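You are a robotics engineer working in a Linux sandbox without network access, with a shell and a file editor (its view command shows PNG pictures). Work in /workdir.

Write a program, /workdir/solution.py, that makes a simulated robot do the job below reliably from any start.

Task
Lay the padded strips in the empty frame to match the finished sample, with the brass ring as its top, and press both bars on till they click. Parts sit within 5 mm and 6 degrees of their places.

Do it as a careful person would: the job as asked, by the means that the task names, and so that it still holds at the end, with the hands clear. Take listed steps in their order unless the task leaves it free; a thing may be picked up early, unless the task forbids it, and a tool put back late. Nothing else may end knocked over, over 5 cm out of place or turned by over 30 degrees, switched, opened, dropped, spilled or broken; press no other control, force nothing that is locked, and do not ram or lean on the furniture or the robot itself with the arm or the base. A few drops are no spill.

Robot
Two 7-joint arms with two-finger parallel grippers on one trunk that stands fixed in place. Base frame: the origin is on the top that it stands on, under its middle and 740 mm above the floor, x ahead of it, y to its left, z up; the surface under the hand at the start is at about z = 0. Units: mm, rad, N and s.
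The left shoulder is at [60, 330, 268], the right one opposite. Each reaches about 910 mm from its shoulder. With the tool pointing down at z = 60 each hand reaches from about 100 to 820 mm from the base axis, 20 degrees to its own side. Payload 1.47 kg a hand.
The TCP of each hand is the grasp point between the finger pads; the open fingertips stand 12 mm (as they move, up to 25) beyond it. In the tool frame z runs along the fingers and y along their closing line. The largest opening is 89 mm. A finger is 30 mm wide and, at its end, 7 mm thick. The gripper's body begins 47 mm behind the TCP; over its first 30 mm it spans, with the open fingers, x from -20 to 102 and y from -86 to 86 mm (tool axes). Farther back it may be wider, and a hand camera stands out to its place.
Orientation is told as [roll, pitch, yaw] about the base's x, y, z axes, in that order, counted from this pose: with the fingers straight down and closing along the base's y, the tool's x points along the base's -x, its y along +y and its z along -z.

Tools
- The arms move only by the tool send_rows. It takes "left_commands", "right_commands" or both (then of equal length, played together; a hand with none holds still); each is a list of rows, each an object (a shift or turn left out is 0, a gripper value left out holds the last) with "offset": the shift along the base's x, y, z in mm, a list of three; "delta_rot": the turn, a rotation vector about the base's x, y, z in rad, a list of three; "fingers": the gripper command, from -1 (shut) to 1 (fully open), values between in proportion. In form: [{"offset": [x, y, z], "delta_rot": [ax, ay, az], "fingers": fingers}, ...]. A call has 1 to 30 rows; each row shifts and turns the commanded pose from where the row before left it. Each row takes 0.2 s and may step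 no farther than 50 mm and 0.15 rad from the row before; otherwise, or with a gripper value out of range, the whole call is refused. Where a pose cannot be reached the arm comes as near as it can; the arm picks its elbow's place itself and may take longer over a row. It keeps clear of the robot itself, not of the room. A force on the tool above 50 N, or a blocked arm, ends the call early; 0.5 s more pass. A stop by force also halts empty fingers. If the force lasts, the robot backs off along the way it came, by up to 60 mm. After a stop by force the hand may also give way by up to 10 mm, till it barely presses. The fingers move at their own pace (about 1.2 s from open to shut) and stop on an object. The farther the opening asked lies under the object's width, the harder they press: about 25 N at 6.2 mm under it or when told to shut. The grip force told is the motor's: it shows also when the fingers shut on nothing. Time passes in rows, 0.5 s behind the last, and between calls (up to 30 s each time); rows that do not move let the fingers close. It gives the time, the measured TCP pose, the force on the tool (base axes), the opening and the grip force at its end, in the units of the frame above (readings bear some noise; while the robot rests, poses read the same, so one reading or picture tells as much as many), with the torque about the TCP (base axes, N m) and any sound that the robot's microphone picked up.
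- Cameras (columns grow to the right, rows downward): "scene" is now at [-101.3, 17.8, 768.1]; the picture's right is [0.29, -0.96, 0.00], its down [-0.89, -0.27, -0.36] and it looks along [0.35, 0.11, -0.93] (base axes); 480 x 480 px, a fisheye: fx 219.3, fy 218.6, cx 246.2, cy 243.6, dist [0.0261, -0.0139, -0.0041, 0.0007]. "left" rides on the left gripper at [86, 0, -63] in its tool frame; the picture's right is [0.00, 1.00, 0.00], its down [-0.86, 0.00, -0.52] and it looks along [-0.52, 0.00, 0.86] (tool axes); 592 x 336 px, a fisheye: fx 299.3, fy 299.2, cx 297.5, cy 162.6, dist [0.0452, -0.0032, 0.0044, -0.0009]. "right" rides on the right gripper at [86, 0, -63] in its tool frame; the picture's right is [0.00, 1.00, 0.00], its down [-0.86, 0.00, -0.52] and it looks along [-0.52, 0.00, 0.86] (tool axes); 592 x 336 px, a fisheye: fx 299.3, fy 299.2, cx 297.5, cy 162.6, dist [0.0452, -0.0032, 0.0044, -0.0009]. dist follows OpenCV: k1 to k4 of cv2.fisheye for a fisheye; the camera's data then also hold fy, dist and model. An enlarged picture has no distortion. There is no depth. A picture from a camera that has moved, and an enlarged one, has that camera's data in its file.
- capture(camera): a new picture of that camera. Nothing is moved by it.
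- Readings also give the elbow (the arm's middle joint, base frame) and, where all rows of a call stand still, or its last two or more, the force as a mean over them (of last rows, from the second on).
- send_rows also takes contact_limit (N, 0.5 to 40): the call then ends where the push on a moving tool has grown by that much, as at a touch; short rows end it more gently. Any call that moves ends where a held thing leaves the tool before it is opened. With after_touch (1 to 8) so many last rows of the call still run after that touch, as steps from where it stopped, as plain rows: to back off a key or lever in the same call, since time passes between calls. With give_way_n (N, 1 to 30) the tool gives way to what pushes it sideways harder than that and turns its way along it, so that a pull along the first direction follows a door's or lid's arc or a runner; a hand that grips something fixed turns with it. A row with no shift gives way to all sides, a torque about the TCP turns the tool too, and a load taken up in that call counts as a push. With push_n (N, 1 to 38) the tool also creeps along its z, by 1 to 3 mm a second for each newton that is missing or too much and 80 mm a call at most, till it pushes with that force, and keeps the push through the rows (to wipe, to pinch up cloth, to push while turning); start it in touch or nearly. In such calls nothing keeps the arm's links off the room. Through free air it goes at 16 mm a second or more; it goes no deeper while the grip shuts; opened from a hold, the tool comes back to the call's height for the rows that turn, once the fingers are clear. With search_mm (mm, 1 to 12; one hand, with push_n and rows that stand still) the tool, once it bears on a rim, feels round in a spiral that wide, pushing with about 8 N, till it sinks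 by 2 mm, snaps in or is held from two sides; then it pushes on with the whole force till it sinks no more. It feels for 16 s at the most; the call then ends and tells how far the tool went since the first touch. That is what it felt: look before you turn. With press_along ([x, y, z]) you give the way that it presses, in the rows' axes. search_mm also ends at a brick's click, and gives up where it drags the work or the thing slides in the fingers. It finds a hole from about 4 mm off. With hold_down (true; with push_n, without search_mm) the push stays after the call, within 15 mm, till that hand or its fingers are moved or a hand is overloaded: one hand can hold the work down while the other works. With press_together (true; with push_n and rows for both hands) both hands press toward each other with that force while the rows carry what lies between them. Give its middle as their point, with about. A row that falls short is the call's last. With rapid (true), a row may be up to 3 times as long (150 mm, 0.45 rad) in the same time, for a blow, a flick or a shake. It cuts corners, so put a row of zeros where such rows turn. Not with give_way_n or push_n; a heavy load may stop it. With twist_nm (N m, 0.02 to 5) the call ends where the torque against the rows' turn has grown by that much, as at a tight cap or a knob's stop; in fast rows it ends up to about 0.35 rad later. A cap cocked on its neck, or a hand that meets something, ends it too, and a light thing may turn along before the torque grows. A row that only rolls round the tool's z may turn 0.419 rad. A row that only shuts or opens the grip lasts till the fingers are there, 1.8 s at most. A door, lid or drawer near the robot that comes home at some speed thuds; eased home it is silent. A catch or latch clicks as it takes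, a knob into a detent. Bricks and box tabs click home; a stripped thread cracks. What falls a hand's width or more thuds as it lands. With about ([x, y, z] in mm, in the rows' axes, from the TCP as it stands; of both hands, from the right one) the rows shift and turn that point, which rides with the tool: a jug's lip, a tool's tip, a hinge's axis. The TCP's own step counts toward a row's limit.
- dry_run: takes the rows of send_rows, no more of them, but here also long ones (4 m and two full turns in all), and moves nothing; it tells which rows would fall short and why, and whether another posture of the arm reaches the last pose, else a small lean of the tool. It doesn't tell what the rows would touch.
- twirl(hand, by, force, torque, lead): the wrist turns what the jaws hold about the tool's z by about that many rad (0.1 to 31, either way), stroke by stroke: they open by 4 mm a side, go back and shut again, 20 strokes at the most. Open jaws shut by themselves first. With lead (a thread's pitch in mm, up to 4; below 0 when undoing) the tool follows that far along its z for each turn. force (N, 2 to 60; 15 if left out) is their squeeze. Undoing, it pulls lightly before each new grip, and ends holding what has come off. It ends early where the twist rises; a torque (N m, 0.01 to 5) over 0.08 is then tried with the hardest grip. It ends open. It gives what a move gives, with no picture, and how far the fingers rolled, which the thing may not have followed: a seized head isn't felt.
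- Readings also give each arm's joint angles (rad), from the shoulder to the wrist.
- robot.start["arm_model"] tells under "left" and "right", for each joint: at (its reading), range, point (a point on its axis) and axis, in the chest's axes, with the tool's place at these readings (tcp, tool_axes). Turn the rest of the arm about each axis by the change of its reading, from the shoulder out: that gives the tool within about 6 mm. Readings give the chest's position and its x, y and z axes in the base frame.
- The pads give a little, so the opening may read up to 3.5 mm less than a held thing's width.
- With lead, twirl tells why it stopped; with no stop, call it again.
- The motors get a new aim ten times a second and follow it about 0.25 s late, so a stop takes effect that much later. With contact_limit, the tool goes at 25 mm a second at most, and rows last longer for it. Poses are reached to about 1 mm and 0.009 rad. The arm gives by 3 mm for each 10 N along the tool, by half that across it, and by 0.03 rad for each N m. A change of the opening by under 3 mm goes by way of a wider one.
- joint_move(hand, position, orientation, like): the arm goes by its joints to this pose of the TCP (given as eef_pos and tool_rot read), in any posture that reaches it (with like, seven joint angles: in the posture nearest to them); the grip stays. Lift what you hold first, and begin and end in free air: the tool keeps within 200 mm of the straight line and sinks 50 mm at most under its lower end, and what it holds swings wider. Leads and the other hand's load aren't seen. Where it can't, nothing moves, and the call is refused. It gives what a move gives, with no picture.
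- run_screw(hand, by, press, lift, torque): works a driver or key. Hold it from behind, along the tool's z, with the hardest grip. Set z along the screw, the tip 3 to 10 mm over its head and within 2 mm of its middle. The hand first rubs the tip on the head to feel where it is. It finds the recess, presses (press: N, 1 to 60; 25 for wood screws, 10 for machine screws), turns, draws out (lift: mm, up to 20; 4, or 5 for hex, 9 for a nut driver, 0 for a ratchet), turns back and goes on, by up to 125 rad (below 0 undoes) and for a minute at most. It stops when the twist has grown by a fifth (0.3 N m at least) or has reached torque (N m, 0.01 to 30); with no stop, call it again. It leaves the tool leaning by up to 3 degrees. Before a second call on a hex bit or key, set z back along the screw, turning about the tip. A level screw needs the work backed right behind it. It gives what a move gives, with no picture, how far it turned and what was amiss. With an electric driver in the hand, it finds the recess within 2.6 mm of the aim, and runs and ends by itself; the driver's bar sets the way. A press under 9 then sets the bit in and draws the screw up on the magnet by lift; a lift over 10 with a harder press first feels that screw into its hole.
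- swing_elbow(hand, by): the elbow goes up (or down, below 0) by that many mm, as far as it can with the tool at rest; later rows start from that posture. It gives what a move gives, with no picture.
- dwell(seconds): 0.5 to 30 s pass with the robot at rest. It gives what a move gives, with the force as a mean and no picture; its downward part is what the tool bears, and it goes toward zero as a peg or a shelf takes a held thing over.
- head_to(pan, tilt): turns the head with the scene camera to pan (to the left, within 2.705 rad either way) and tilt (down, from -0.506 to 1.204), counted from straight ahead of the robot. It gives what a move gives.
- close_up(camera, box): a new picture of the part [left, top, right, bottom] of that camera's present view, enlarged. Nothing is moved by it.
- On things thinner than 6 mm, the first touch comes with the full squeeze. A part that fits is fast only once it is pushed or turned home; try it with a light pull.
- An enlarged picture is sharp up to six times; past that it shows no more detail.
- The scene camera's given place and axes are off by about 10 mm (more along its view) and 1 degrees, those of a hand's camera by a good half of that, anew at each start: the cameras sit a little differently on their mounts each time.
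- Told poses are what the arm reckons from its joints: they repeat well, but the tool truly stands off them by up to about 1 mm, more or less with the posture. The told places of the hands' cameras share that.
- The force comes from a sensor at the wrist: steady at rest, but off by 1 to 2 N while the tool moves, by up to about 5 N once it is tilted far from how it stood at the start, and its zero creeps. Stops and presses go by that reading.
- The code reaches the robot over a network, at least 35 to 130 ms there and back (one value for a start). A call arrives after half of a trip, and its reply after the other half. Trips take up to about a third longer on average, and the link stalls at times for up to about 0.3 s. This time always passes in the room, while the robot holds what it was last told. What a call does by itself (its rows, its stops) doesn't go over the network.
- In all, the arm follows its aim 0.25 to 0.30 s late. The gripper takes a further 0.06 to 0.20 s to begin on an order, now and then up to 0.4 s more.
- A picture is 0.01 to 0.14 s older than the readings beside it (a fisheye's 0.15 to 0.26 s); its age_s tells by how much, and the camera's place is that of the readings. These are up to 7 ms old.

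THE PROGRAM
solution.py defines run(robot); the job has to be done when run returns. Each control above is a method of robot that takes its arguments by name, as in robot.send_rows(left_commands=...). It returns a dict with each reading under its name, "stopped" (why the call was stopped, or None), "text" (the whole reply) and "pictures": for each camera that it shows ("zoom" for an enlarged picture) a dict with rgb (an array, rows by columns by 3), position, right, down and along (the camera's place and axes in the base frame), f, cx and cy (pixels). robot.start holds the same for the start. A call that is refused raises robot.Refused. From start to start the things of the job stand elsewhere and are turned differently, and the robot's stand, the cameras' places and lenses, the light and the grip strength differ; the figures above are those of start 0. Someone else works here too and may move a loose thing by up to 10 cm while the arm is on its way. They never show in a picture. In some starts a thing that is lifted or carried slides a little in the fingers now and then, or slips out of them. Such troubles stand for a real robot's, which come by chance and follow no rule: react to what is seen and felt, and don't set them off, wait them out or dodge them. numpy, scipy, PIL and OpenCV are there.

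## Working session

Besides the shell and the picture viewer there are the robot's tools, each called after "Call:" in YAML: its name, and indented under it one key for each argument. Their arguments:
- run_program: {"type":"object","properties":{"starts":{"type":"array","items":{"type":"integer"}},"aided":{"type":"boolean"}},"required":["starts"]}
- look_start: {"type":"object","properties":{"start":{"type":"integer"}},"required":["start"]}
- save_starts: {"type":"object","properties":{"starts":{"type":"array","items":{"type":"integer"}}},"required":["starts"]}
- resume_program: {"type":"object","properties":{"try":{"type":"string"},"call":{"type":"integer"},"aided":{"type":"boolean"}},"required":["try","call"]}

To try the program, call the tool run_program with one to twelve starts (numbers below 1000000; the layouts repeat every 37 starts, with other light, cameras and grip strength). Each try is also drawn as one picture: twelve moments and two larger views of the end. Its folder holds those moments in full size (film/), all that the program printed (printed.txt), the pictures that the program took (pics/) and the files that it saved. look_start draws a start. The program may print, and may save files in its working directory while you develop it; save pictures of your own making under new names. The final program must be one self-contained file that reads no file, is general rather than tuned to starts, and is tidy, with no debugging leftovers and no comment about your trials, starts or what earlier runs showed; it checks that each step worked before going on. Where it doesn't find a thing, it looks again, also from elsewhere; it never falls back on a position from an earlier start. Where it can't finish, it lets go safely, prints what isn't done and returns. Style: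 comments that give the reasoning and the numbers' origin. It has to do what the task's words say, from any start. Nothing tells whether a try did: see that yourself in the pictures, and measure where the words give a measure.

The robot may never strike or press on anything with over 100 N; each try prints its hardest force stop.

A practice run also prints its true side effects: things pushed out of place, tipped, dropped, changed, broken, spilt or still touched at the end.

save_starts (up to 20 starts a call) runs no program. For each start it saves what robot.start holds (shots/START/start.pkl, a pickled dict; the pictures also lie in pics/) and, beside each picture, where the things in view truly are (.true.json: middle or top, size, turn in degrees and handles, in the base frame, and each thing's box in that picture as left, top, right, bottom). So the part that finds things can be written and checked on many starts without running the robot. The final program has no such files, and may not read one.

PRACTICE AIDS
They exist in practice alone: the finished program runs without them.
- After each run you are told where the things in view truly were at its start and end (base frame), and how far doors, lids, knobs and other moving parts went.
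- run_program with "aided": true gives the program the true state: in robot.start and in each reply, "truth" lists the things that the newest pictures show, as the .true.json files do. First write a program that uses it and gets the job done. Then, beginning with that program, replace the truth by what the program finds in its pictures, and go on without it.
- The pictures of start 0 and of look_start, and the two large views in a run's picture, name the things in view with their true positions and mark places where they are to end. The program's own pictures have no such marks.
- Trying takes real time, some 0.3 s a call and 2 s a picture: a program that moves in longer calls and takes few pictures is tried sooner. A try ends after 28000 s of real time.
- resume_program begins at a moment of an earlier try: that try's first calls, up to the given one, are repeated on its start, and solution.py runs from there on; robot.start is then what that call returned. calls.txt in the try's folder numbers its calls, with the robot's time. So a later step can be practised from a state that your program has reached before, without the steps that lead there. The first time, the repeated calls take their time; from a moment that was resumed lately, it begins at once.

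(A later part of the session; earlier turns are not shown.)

View /workdir/v/a.png

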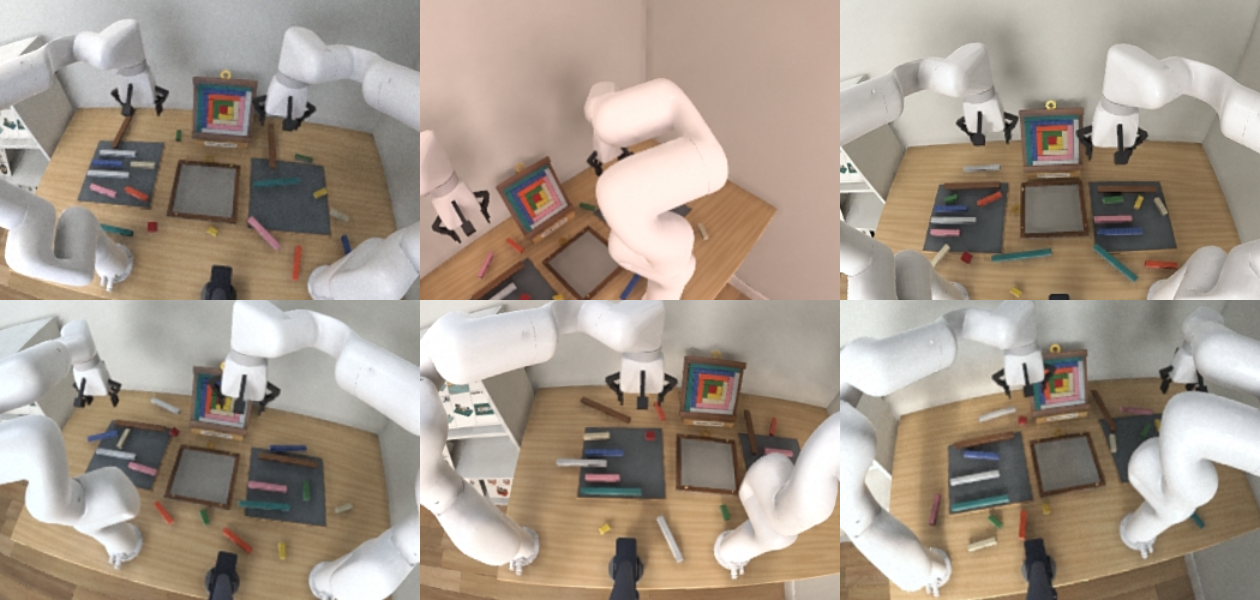

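```bash
cd /workdir && wc -l src/*.py && cat src/a_base.py src/b_arm.py
```

```text
  158 src/a_base.py
  311 src/b_arm.py
  322 src/c_see.py
  262 src/d_chart.py
  763 src/e_job.py
   81 src/z_debug.py
 1897 total
"""Lays a log-cabin patchwork of padded strips in a frame and presses its two bars on.

Units are mm, rad, N and s; places are in the robot's base frame unless a name says otherwise.

The frame has about a millimetre of play, while the arm stops up to a millimetre off its aim.
So no strip is aimed straight into its slot: each is held by its top edge, lowered a little
off its place, slid against what already lies there, and only then let go.
"""
import copy
import itertools
from dataclasses import dataclass

import cv2
import numpy as np
from scipy.ndimage import gaussian_filter
from scipy.optimize import linear_sum_assignment, minimize
from scipy.sparse.csgraph import dijkstra
from scipy.spatial.transform import Rotation

X, Y, Z = np.eye(3)
HANDS = ("left", "right")

# The tool's axes with the fingers straight down and no turn, as the task defines them.
DOWN = np.diag([-1.0, 1.0, -1.0])


class Trouble(Exception):
    """A step didn't work; the caller looks again and tries another way."""


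# ---------------------------------------------------------------------------- geometry

def turn(axis, angle):
    """The rotation matrix about a unit axis."""
    return cv2.Rodrigues(np.asarray(axis, float) * angle)[0]


def rotvec(R):
    return Rotation.from_matrix(R).as_rotvec()


def unit(v):
    return v / np.linalg.norm(v, axis=-1, keepdims=True)


def wrap(angle):
    return (angle + np.pi) % (2 * np.pi) - np.pi


class Pose:
    """A place p and axes R (as columns)."""

    def __init__(self, p=(0, 0, 0), R=None):
        self.p = np.array(p, float)
        self.R = np.eye(3) if R is None else np.array(R, float)

    @staticmethod
    def flat(x, y, z, yaw):
        return Pose((x, y, z), turn(Z, yaw))

    def __matmul__(self, other):
        return Pose(self(other.p), self.R @ other.R)

    def __call__(self, points):
        return np.asarray(points, float) @ self.R.T + self.p

    def inv(self):
        return Pose(-self.R.T @ self.p, self.R.T)

    def shifted(self, by):
        return Pose(self.p + by, self.R)

    def nudged(self, six):
        """Shifted along and turned about its own axes."""
        return self @ Pose(six[:3], turn(six[3:], 1.0))

    @property
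    def yaw(self):
        return np.arctan2(self.R[1, 0], self.R[0, 0])


def box_points(low, high, count=2):
    """A grid through a box; with count 2, its corners."""
    return np.array(list(itertools.product(*np.linspace(low, high, count).T)))


# Directions all round, which stand for a ball's surface.
BALL = unit(box_points((-1, -1, -1), (1, 1, 1), 4))
# The same for the eighth of a ball that rounds a corner.
ROUNDING = unit(np.vstack([np.eye(3), [(1, 1, 1)], *itertools.permutations((0.87, 0.5, 0))]))


def box_distance(points, low, high):
    """Signed distance of points from a box that lies along their axes."""
    d = np.maximum(np.subtract(low, points), np.subtract(points, high))
    return np.linalg.norm(np.maximum(d, 0), axis=-1) + np.minimum(d.max(-1), 0)


def solve(residuals, x, spread, rounds=3, noise=0.5):
    """Gauss-Newton from x that heeds little what lies far out (Cauchy weights).

    Each unknown is believed to lie within its spread of zero. Errors along an edge go
    together, so all the points count only as much as 40 independent ones would.
    """
    x, spread = np.array(x, float), np.asarray(spread, float)
    for _ in range(rounds):
        r = residuals(x)
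        J = np.stack([(residuals(x + step) - r) / 1e-3 for step in np.diag(spread * 1e-3)], 1)
        scale = max(noise, np.median(np.abs(r))) * 2
        w = 40 / len(r) / noise ** 2 / (1 + (r / scale) ** 2)
        x -= spread * np.linalg.solve(J.T * w @ J + np.eye(len(x)), J.T * w @ r + x / spread)
    return x


# ---------------------------------------------------------------------------- the parts

# Sizes measured on the parts; heights count from the table.
WIDE, HIGH, SQUARE = 20.0, 18.0, 32.0   # a strip's width and height; the middle patch's side
PLATE, INSET = 1.5, 2.0                 # its backing's thickness, and how far that stands back
FLOOR, RAIL, TRAY = 6.0, 14.0, 8.0      # the frame's felt, the top of its rails, a tray's top
INNER, OUTER = 96.6, 112.4              # half the frame's width inside and outside its rails
RING = 126.0                            # from the frame's middle to the ring's
PEG_ALONG, PEG_ACROSS = 82.0, 104.5     # the four pegs, on the ring's rail and the one opposite
PEG = 8.0                               # how far they stand up from the rails
BAR = (225.0, 26.0, 18.0)               # a bar's length, its cap's width, its height
STEM, CAP = 14.4, 6.0                   # the width of a bar's stem and its cap's thickness
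CLUTTER = 36.0                          # nothing loose on the table stands higher


class Part:
    """A strip or a bar. Its own x runs along it, its z toward its padded face or cap."""

    def __init__(self, colour, size, slot):
        self.colour, self.size, self.slot = colour, np.array(size, float), slot
        self.half = self.size / 2
        self.is_bar = colour == "brown"
        self.pose = None       # where it was last seen
        self.done = False
        self.mirages = []      # places where a closer look showed something else or nothing
        self.not_up = None     # the axis that a grip showed isn't the upright one
        # Each is a rounded body on a plain foot: the cap on the stem, the pad on the backing.
        x, y, z = self.half
        if self.is_bar:
            self.waist, radius, foot = z - CAP, 1.5, (x - 1, STEM / 2)
        else:
            self.waist, radius, foot = PLATE - z, 3.0, (x - INSET, y - INSET)
        self.foot = box_points((-foot[0], -foot[1], -z), (*foot, self.waist))
        core = box_points((radius - x, radius - y, self.waist + radius), self.half - radius)
        signs = box_points((-1, -1, -1), (1, 1, 1))
        self.body = (core[:, None] + radius * signs[:, None] * ROUNDING).reshape(-1, 3)

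    def __str__(self):
        return "a bar" if self.is_bar else f"the {self.colour} piece of {self.size[0]:.0f} mm"

    def resting(self, x, y, R, ground):
        """Its pose with the axes R when it rests on the ground."""
        return Pose((x, y, ground + self.half @ np.abs(R[2])), R)


# ---------------------------------------------------------------------------- the arms

# Straight up, an arm is out of the other's way and hides little from the scene camera.
PARKED = np.array([0.8, -0.1, 0.0, 0.6, 0.0, 0.5, 0.0])

# The links as chains of balls, read off pictures of the arm standing straight up:
# the joint that carries it, from, to (from the shoulder, y toward the other arm) and radius.
LINKS = [(1, (0, 0, 0), (0, 10, 0), 55), (2, (0, 75, 0), (0, 60, 100), 52),
         (2, (0, 60, 100), (0, 0, 170), 50), (3, (0, 0, 170), (52, 0, 293), 52),
         (4, (52, -70, 293), (-25, -65, 320), 48), (4, (-25, -65, 320), (-25, -30, 430), 46),
         (4, (-25, -30, 430), (-25, 0, 500), 46), (5, (-25, 0, 500), (-25, -10, 635), 45),
         (5, (-25, -10, 635), (-25, -50, 635), 45), (6, (-25, 0, 635), (-101, 0, 635), 45),
         (6, (-101, 0, 635), (-101, 0, 740), 42)]


def chain(a, b, radius):
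    """Balls (x, y, z, radius) along a line, no farther apart than their radius."""
    count = int(np.linalg.norm(np.subtract(b, a)) / radius) + 2
    return np.linspace((*a, radius), (*b, radius), count)


# The scene camera's pole, with its foot and the bracket above that.
POLE = np.vstack([chain((0, 0, 5), (0, 0, 30), 48), chain((0, 0, 60), (0, 0, 100), 30),
                  chain((-50, 0, 102), (45, 0, 102), 26), chain((0, 0, 120), (-130, 0, 760), 22)])


NO_LOAD = np.zeros((0, 4))


def fingertip(opening):
    """How far the tips stand beyond the TCP: each finger swings on a link of 55 mm."""
    return np.sqrt(55 ** 2 - ((opening - 18) / 2) ** 2) - 30.04


def hand_balls(opening):
    """The gripper with its camera as balls in the tool's axes."""
    tip, y = fingertip(opening), opening / 2
    balls = [(0, 0, -75, 35), (0, 0, -110, 40), (88, 0, -68, 18), (55, 0, -85, 20),
             (-38, 0, -90, 20)]
    for s in (1, -1):
        balls += [(x, s * (y + 3.5), tip - 3.5, 3.5) for x in (-11.5, 0, 11.5)]
        balls += [(x, s * (y + 7), tip - 24, 7) for x in (-8, 8)]
        balls += [(0, s * (y + 14), tip - 45, 14), (0, s * (y + 26), -50, 16)]
    return np.array(balls, float)


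def ball_gaps(a, b):
    """For each set of balls in a, the least gap to any ball in b."""
    apart = np.sqrt(np.maximum((a[..., :3] ** 2).sum(-1)[..., None] + (b[:, :3] ** 2).sum(-1)
                               - 2 * a[..., :3] @ b[:, :3].T, 0))
    return (apart - a[..., 3:] - b[:, 3]).min((-1, -2))


def box_gaps(balls, boxes):
    """For each set of balls, the least gap to any of the boxes (pose, low, high)."""
    gaps = [(box_distance(pose.inv()(balls[..., :3]), low, high) - balls[..., 3]).min(-1)
            for pose, low, high in boxes]
    return np.min(gaps + [np.full(balls.shape[:-2], 1e3)], 0)


class Arm:
    """One arm: what it can reach, what it would meet, and its moves."""

    def __init__(self, robot, hand, readings, furniture):
        self.robot, self.hand, self.readings, self.furniture = robot, hand, readings, furniture
        model = robot.start["arm_model"][hand]
        chest = Pose(robot.start["chest position"], np.array(robot.start["chest axes"]).T)
        self.limits = np.array(model["range"]).T
        self.points, self.axes = chest(model["point"]), unit(np.array(model["axis"]) @ chest.R.T)
        self.tcp = chest @ Pose(model["tcp"], np.array(model["tool_axes"]).T)
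        # The model is told for the start's angles; move it to where all angles are zero.
        R, p = self.links(-np.array([model["at"]]))
        self.points = np.einsum("ijk,ik->ij", R[0, :7], self.points) + p[0, :7]
        self.axes = np.einsum("ijk,ik->ij", R[0, :7], self.axes)
        self.tcp = Pose(p[0, 7], R[0, 7]) @ self.tcp
        self.shoulder = self.points[0]
        inward = (1, -np.sign(self.shoulder[1]), 1)
        chains = [chain(self.shoulder + np.multiply(a, inward),
                        self.shoulder + np.multiply(b, inward), r) for _, a, b, r in LINKS]
        self.link_balls = np.vstack(chains)
        self.link_of = np.concatenate([[link[0]] * len(c) for link, c in zip(LINKS, chains)])
        self.column = np.vstack([chain(self.shoulder * (1, 1, 0), self.shoulder, 52),
                                 (*self.shoulder[:2], -30, 75)])
        self.other = None
        self.mount = np.zeros(6)      # the correction of its camera's told place
        self.tip_error = 0.0          # how much farther its tips reach than the camera says
        self.load = NO_LOAD           # what it carries, as balls in the tool's axes
        self.aim = self.pose          # the pose last commanded; rows count from there

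    @property
    def pose(self):
        R = Rotation.from_euler("xyz", self.readings[self.hand + "_tool_rot"]).as_matrix()
        return Pose(self.readings[self.hand + "_eef_pos"], R @ DOWN)

    @property
    def q(self):
        return np.array(self.readings[self.hand + "_joint angles"])

    @property
    def opening(self):
        return float(np.clip(self.readings[self.hand + "_gripper_width"], 0, 89))

    @property
    def force(self):
        return np.array(self.readings[self.hand + "_ft_force"])

    def links(self, q):
        """How each link is turned and shifted from the zero posture, for many postures."""
        R, p = [np.tile(np.eye(3), (len(q), 1, 1))], [np.zeros((len(q), 3))]
        for point, axis, angle in zip(self.points, self.axes, q.T):
            K, angle = np.cross(np.eye(3), axis), angle[:, None, None]
            step = np.eye(3) + np.sin(angle) * K + (1 - np.cos(angle)) * (K @ K)
            p.append(p[-1] + np.einsum("nij,nj->ni", R[-1], point - step @ point))
            R.append(R[-1] @ step)
        return np.stack(R, 1), np.stack(p, 1)

    def tool_at(self, q):
        R, p = self.links(q[None])
        return Pose(p[0, 7], R[0, 7]) @ self.tcp

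    def postures(self, poses):
        """Joint angles for each pose with the elbow upright, and whether they reach it well."""
        goal_p, goal_R = np.array([t.p for t in poses]), np.array([t.R for t in poses])
        out = goal_p - 200 * goal_R[:, :, 2] - self.shoulder
        bearing = np.arctan2(out[:, 1], out[:, 0])
        yaw = np.arctan2(-goal_R[:, 0, 1], goal_R[:, 1, 1])
        q = np.tile([0, 0.3, 0, 1.8, 0, 1.0, 0], (len(poses), 1))
        q[:, 0], q[:, 6] = np.sign(self.axes[0, 2]) * np.array([bearing,
                                                                wrap(np.pi - yaw + bearing)])
        for _ in range(22):
            R, p = self.links(q)
            tcp = R[:, 7] @ self.tcp.p + p[:, 7]
            twist = np.cross(R[:, 7] @ self.tcp.R, goal_R, axis=1).sum(2) / 2
            error = np.hstack([(goal_p - tcp) / 300, twist])
            axes = np.einsum("nijk,ik->nij", R[:, :7], self.axes)
            levers = tcp[:, None] - np.einsum("nijk,ik->nij", R[:, :7], self.points) - p[:, :7]
            Jt = np.concatenate([np.cross(axes, levers) / 300, axes], 2)
            Jt[:, 2] = 0
            step = (Jt @ np.linalg.solve(Jt.transpose(0, 2, 1) @ Jt + 1e-3 * np.eye(6),
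                                         error[..., None]))[..., 0]
            q += step / np.maximum(np.abs(step).max(1, keepdims=True) / 0.4, 1)
        q[:, 6] = wrap(q[:, 6])
        # Close to a joint's end or with a straight arm, rows make the elbow swing far out.
        room = np.minimum(q - self.limits[0], self.limits[1] - q)
        return q, ((np.abs(error).max(1) < 1e-3) & (room.min(1) > 0.12) & (room[:, 6] > 0.2)
                   & (q[:, 3] > 0.62) & (np.abs(q[:, 4]) < 2))

    def balls(self, q, opening, load=None):
        """The balls of the links and those of the hand with its load, for many postures."""
        R, p = self.links(q)
        hand = np.vstack([hand_balls(opening), self.load if load is None else load])
        links = np.einsum("nijk,ik->nij", R[:, self.link_of], self.link_balls[:, :3])
        in_hand = self.tcp(hand[:, :3]) @ R[:, 7].transpose(0, 2, 1) + p[:, 7:]
        return [np.dstack([centres, np.tile(radii, (len(q), 1))]) for centres, radii in
                ((links + p[:, self.link_of], self.link_balls[:, 3]), (in_hand, hand[:, 3]))]

    def body(self, q=None):
        links, hand = self.balls((self.q if q is None else q)[None], self.opening)
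        return np.vstack([self.column, links[0], hand[0]])

    def clearance(self, q, opening, load=None):
        """The gap to the furniture and to the robot itself, with the other arm parked."""
        links, hand = self.balls(q, opening, load)
        moving = np.concatenate([links, hand], 1)
        forearm = np.concatenate([links[:, self.link_of >= 5], hand], 1)
        # The walls are known from the scene camera only, to about 15 mm.
        return np.min([box_gaps(moving, self.furniture) - 10, ball_gaps(forearm, self.column),
                       ball_gaps(moving, np.vstack([POLE, self.other.body(PARKED)])),
                       (links[..., 2] - links[..., 3]).min(1) - CLUTTER], 0)

    def feasible(self, poses, opening, load=None):
        q, reached = self.postures(poses)
        gaps = np.full(len(q), -1e3)
        if reached.any():
            gaps[reached] = self.clearance(q[reached], opening, load)
        return q, gaps

    def call(self, control, **arguments):
        try:
            reply = getattr(self.robot, control)(**arguments)
        except self.robot.Refused as why:
            raise Trouble(f"{control} was refused: {why}") from None
        self.readings.update(reply)
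        return reply

    def move(self, *poses, opening=None, step=30.0, **options):
        """In straight lines through the poses, step mm a row; the fingers move meanwhile."""
        rows, last = [], self.aim
        for pose in poses:
            shift, twist = pose.p - last.p, rotvec(pose.R @ last.R.T)
            count = int(max(np.linalg.norm(shift) / step, np.linalg.norm(twist) / 0.1)) + 1
            rows += [{"offset": (shift / count).tolist(), "delta_rot": (twist / count).tolist()}
                     for _ in range(count)]
            last = pose
        if opening is not None:
            rows[0]["fingers"] = opening / 44.5 - 1
        reply = self.call("send_rows", **{self.hand + "_commands": rows}, **options)
        strayed = np.linalg.norm(self.pose.p - last.p) > 4
        self.aim = self.pose if reply["stopped"] or strayed else last
        if not options and (reply["stopped"] or strayed):
            note("short", self.pose, last, reply["text"][-300:])
            raise Trouble(f"the {self.hand} arm fell short: {reply['stopped']}")
        return reply

    def feel(self, pose, newtons=4.0):
        """Slowly to the pose, stopping at a touch; tells whether it got there freely."""
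        reply = self.move(pose, step=5.0, contact_limit=newtons)
        return not reply["stopped"] and np.linalg.norm(self.pose.p - pose.p) < 3

    def settle(self, pose, within=0.35):
        """The joints stick about a millimetre short of their aim, so it aims past by the miss."""
        rest = self.force
        for _ in range(3):
            shift, twist = pose.p - self.pose.p, rotvec(pose.R @ self.pose.R.T)
            if (max(np.abs(shift).max(), 80 * np.abs(twist).max()) < within
                    or np.linalg.norm(self.force - rest) > 5):
                break
            self.move(Pose(self.aim.p + shift, turn(twist, 1.0) @ self.aim.R))

    def grip(self, opening):
        self.call("send_rows", **{self.hand + "_commands": [{"fingers": opening / 44.5 - 1}]})

    def passable(self, a, b):
        """Whether the joints can go straight from a to b, no nearer to things than at its ends."""
        q = np.linspace(a, b, int(np.abs(b - a).max() / 0.04) + 2)
        gaps, hand = self.clearance(q, self.opening), self.balls(q, self.opening)[1]
        heights = (hand[..., 2] - hand[..., 3]).min(1)
        R, p = self.links(q)
        tcp = R[:, 7] @ self.tcp.p + p[:, 7]
        # The last two are joint_move's own bounds of 200 and 50 mm, with a margin.
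        return (gaps.min() > min(15, gaps[0], gaps[-1]) - 2
                and heights.min() > min(CLUTTER + 10, heights[0], heights[-1]) - 2
                and np.linalg.norm(tcp - np.linspace(tcp[0], tcp[-1], len(q)), axis=1).max() < 180
                and tcp[:, 2].min() > min(tcp[0, 2], tcp[-1, 2]) - 40)

    def route(self, goal):
        """The postures on the quickest free way to goal; low ways are preferred."""
        start = self.q
        if self.passable(start, goal):
            return [goal]
        poses = []
        for share in (0, 0.33, 0.5, 0.67, 1):
            tool = self.tool_at(start + share * (goal - start))
            out = (tool.p - self.shoulder) * (1, 1, 0)
            R = turn(Z, np.arctan2(-tool.R[0, 1], tool.R[1, 1])) @ DOWN
            for z, pull in itertools.product((125, 210, 360), (0, 1)):
                p = tool.p + pull * (380 * unit(out) - out)
                poses.append(Pose((p[0], p[1], z), R))
        q, gaps = self.feasible(poses, self.opening)
        nodes = np.vstack([start, goal, PARKED, q[gaps > 10]])
        heights = np.array([self.tool_at(n).p[2] for n in nodes])
        # Seconds at 0.8 rad/s and one for each stop; a dropped part falls less from a low way.
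        cost = np.abs(nodes[:, None] - nodes).max(-1) / 0.8 + 1 + heights / 200
        checked = set()
        while True:
            total, before = dijkstra(cost, indices=0, return_predecessors=True)
            if np.isinf(total[1]):
                raise Trouble(f"the {self.hand} arm finds no free way")
            way = [1]
            while way[0]:
                way.insert(0, before[way[0]])
            for leg in zip(way, way[1:]):
                if leg not in checked and not self.passable(*nodes[list(leg)]):
                    cost[leg] = np.inf
                    break
                checked.add(leg)
            else:
                return list(nodes[way[1:]])

    def joint_move(self, q, pose=None):
        pose = pose or self.tool_at(q)
        rpy = Rotation.from_matrix(pose.R @ DOWN).as_euler("xyz")
        reply = self.call("joint_move", hand=self.hand, position=pose.p.tolist(),
                          orientation=rpy.tolist(), like=q.tolist())
        self.aim = self.pose if reply["stopped"] else pose
        if reply["stopped"]:
            raise Trouble(f"the {self.hand} arm was stopped: {reply['stopped']}")

    def park(self):
        if np.abs(self.q - PARKED)[:6].max() > 0.25:
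            for q in self.route(np.append(PARKED[:6], self.q[6] / 2)):
                self.joint_move(q)

    def travel(self, pose):
        """To the pose through free air, once the other arm is out of the way."""
        self.other.park()
        q, reached = self.postures([pose])
        if not reached[0]:
            raise Trouble(f"the {self.hand} arm can't reach {pose.p.round()}")
        way = self.route(q[0])
        for via in way[:-1]:
            self.joint_move(via)
        self.joint_move(way[-1], pose)

    def look(self, box=None):
        """A picture from the hand, without what the fingers and the robot's own body hide."""
        # A picture is up to 0.26 s old, so the arm must have stood still for that long.
        self.call("dwell", seconds=0.5)
        if box:
            picture = self.robot.close_up(camera=self.hand, box=box)["pictures"]["zoom"]
        else:
            picture = self.robot.capture(camera=self.hand)["pictures"][self.hand]
        view = View(picture, self.mount)
        y, tip = self.opening / 2, fingertip(self.opening)
        for s, (x, thick, back) in itertools.product((1, -1), ((16, 9, -1), (16, 19, 16),
                                                               (18, 30, 36), (20, 45, 52))):
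            view.block_box(self.pose, (-x, s * (y - 0.5), -45), (x, s * (y + thick), tip - back))
        body = np.vstack([POLE, self.column, self.other.column])
        view.block_balls(body[:, :3], body[:, 3])
        return view
```

```bash
cd /workdir && cat src/z_debug.py r1.py build.sh ed.py
```

```text
import time, pickle, os
T0 = time.time()
JOB = None
def fmt(v):
    if isinstance(v, Pose):
        R = v.R @ DOWN if v.R[2, 2] < -0.3 else v.R
        return "<%s|%s>" % (" ".join("%.1f" % x for x in v.p), " ".join("%.3f" % x for x in Rotation.from_matrix(R).as_euler("xyz")))
    if isinstance(v, np.ndarray): return "[%s]" % " ".join("%.4g" % round(x, 3 if np.abs(v).max() < 0.2 else 1) for x in v.ravel())
    if isinstance(v, (float, np.floating)): return "%.2f" % v
    return str(v)
def note(*a, **k):
    print("%4.0f" % (JOB.readings["time"] if JOB else 0), "#%d" % CALLS[0], *map(fmt, a), *("%s=%s" % (n, fmt(v)) for n, v in k.items()), flush=True)
CALLS = [0]
class Spy:
    def __init__(s, robot): s._r = robot; s.start = robot.start; s.Refused = robot.Refused
    def __getattr__(s, name):
        f = getattr(s._r, name)
        def g(**k):
            CALLS[0] += 1
            r = f(**k)
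            if name in ('capture', 'close_up'):
                TRUTH['n'] = TRUTH.get('n', 2) + 1
                if 'truth' in r: TRUTH['t'] = r['truth']
            extra = [l for l in r['text'].split('\n') if not (l.startswith(('left_', 'right_', 'chest', 'head', 'time')) or 'joints allow' in l)]
            if name in ('send_rows', 'joint_move') and extra: note('   ', name, [e[:18] if 'changed by as much' in e else e[:150] for e in extra])
            return r
        return g
def save(job, name):
    r = job.robot; job.robot = None
    for a in job.arms: a.robot = None
    ch = job.chart; v = ch.views; ch.views = []; like = ch.like; ch.like = {'wood': like['wood']}
    pts = ch.points; ch.points = pts.astype(np.float32)
    def plain(o):
        if isinstance(o, Pose): return ('Pose', o.p, o.R)
        if isinstance(o, (list, tuple)): return type(o)(plain(x) for x in o)
        return o
    st = dict(frame=plain(job.frame), sample=plain(job.sample), lay=job.lay, furniture=plain(job.furniture), scene_mount=job.scene_mount,
              parts=[(p.colour, p.size, plain(p.slot), plain(p.pose), p.done) for p in job.parts],
              arms=[(a.mount, a.tip_error, plain(a.aim)) for a in job.arms], call=CALLS[0],
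              start={k: v for k, v in r.start.items() if k != 'pictures'}, wood=(like['wood'] * 255).astype(np.uint8), seen=ch.seen)
    pickle.dump(st, open(name + '.pkl', 'wb'))
    ch.views = v; ch.like = like; ch.points = pts
    job.robot = r
    for a in job.arms: a.robot = r
def load(robot, path):
    st = pickle.load(open(path, 'rb'))
    def rich(o):
        if isinstance(o, tuple) and len(o) == 3 and isinstance(o[0], str): return Pose(o[1], o[2])
        if isinstance(o, (list, tuple)): return type(o)(rich(x) for x in o)
        return o
    now = robot.start; robot.start = {**st['start'], **{k: v for k, v in now.items() if k != 'arm_model'}}
    job = Job(robot); job.frame = rich(st['frame']); job.sample = rich(st['sample']); job.lay = st['lay']; job.furniture[:] = rich(st['furniture']); job.scene_mount = st['scene_mount']
    for c, size, slot, pose, done in st['parts']:
        p = Part(c, BAR if c == 'brown' else size, rich(slot)); p.pose = rich(pose); p.done = done; job.parts.append(p)
        if p.is_bar: p.slot = Pose((0, np.sign(p.slot.p[1]) * PEG_ACROSS, RAIL + BAR[2] / 2))
    for a, (m, t, aim) in zip(job.arms, st['arms']): a.mount, a.tip_error, a.aim = m, t, rich(aim)
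    ch = Chart.__new__(Chart); xs, ys = np.arange(-40, 820, 2.5), np.arange(-1020, 1020, 2.5)
    ch.points = np.stack([*np.meshgrid(xs, ys, indexing='ij'), np.full((len(xs), len(ys)), 16.)], -1); ch.like = {'wood': st['wood'] / np.float32(255)}; ch.seen = st['seen']; ch.views = []
    job.chart = ch; CALLS[0] = st['call']
    return job
TRUTH = {}
def true_of(part, pose):
    T = [t for t in TRUTH.get('t', []) if abs(t['size'][0] - part.size[0]) < 3 or part.is_bar]
    if not T: return None
    t = min(T, key=lambda t: np.linalg.norm(t['centre'] - pose.p))
    return "%s,%s,%s" % (t['centre'], t['yaw'], t['tilt'])
ND = [0]
def dump(kind, views, part, guess, **k):
    ND[0] += 1
    pickle.dump(dict(kind=kind, views=[(v.call, v.pose.p, v.pose.R, np.packbits(v.clear > 0)) for v in views], colour=part and part.colour, size=part and part.size, guess=(guess.p, guess.R),
                     truth=TRUTH.get('t'), **{n: (v.p, v.R) if isinstance(v, Pose) else v for n, v in k.items()}), open('d%03d_%s.pkl' % (CALLS[0], kind), 'wb'))
_vi = View.__init__
def _init(s, picture, *a):
    _vi(s, picture, *a); s.call = TRUTH.get('n')
View.__init__ = _init

def peek(arm, part):
    if 'truth' in arm.robot.start:
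        arm.robot.capture(camera=arm.hand)
        note('peek', arm.pose, arm.opening, arm.force, true_of(part, arm.pose))

def run(robot):
    global JOB
    job = JOB = Job(Spy(robot))
    try:
        job.prepare()
        save(job, 'prep')
        for k, p in enumerate(job.parts):
            job.put_in(p)
            save(job, 'p%02d' % k); note('saved', k, real=time.time() - T0)
        job.survey()
    except Exception as e:
        import traceback
        print('END', e, traceback.format_exc()[-900:])
    print('=' * 2100)
#!/bin/sh
cat src/[a-y]_*.py src/z_debug.py > lib.py
cat lib.py "$1" > solution.py

def sub(path,pairs):
    path='/workdir/src/'+path
    s=open(path).read()
    for a,b in pairs:
        assert s.count(a)==1,(path,a,s.count(a))
        s=s.replace(a,b)
    open(path,'w').write(s)
def between(path,a,b,new):
    path='/workdir/src/'+path
    s=open(path).read(); i=s.index(a); j=s.index(b,i+1) if b else len(s)
    open(path,'w').write(s[:i]+new+s[j:])
```

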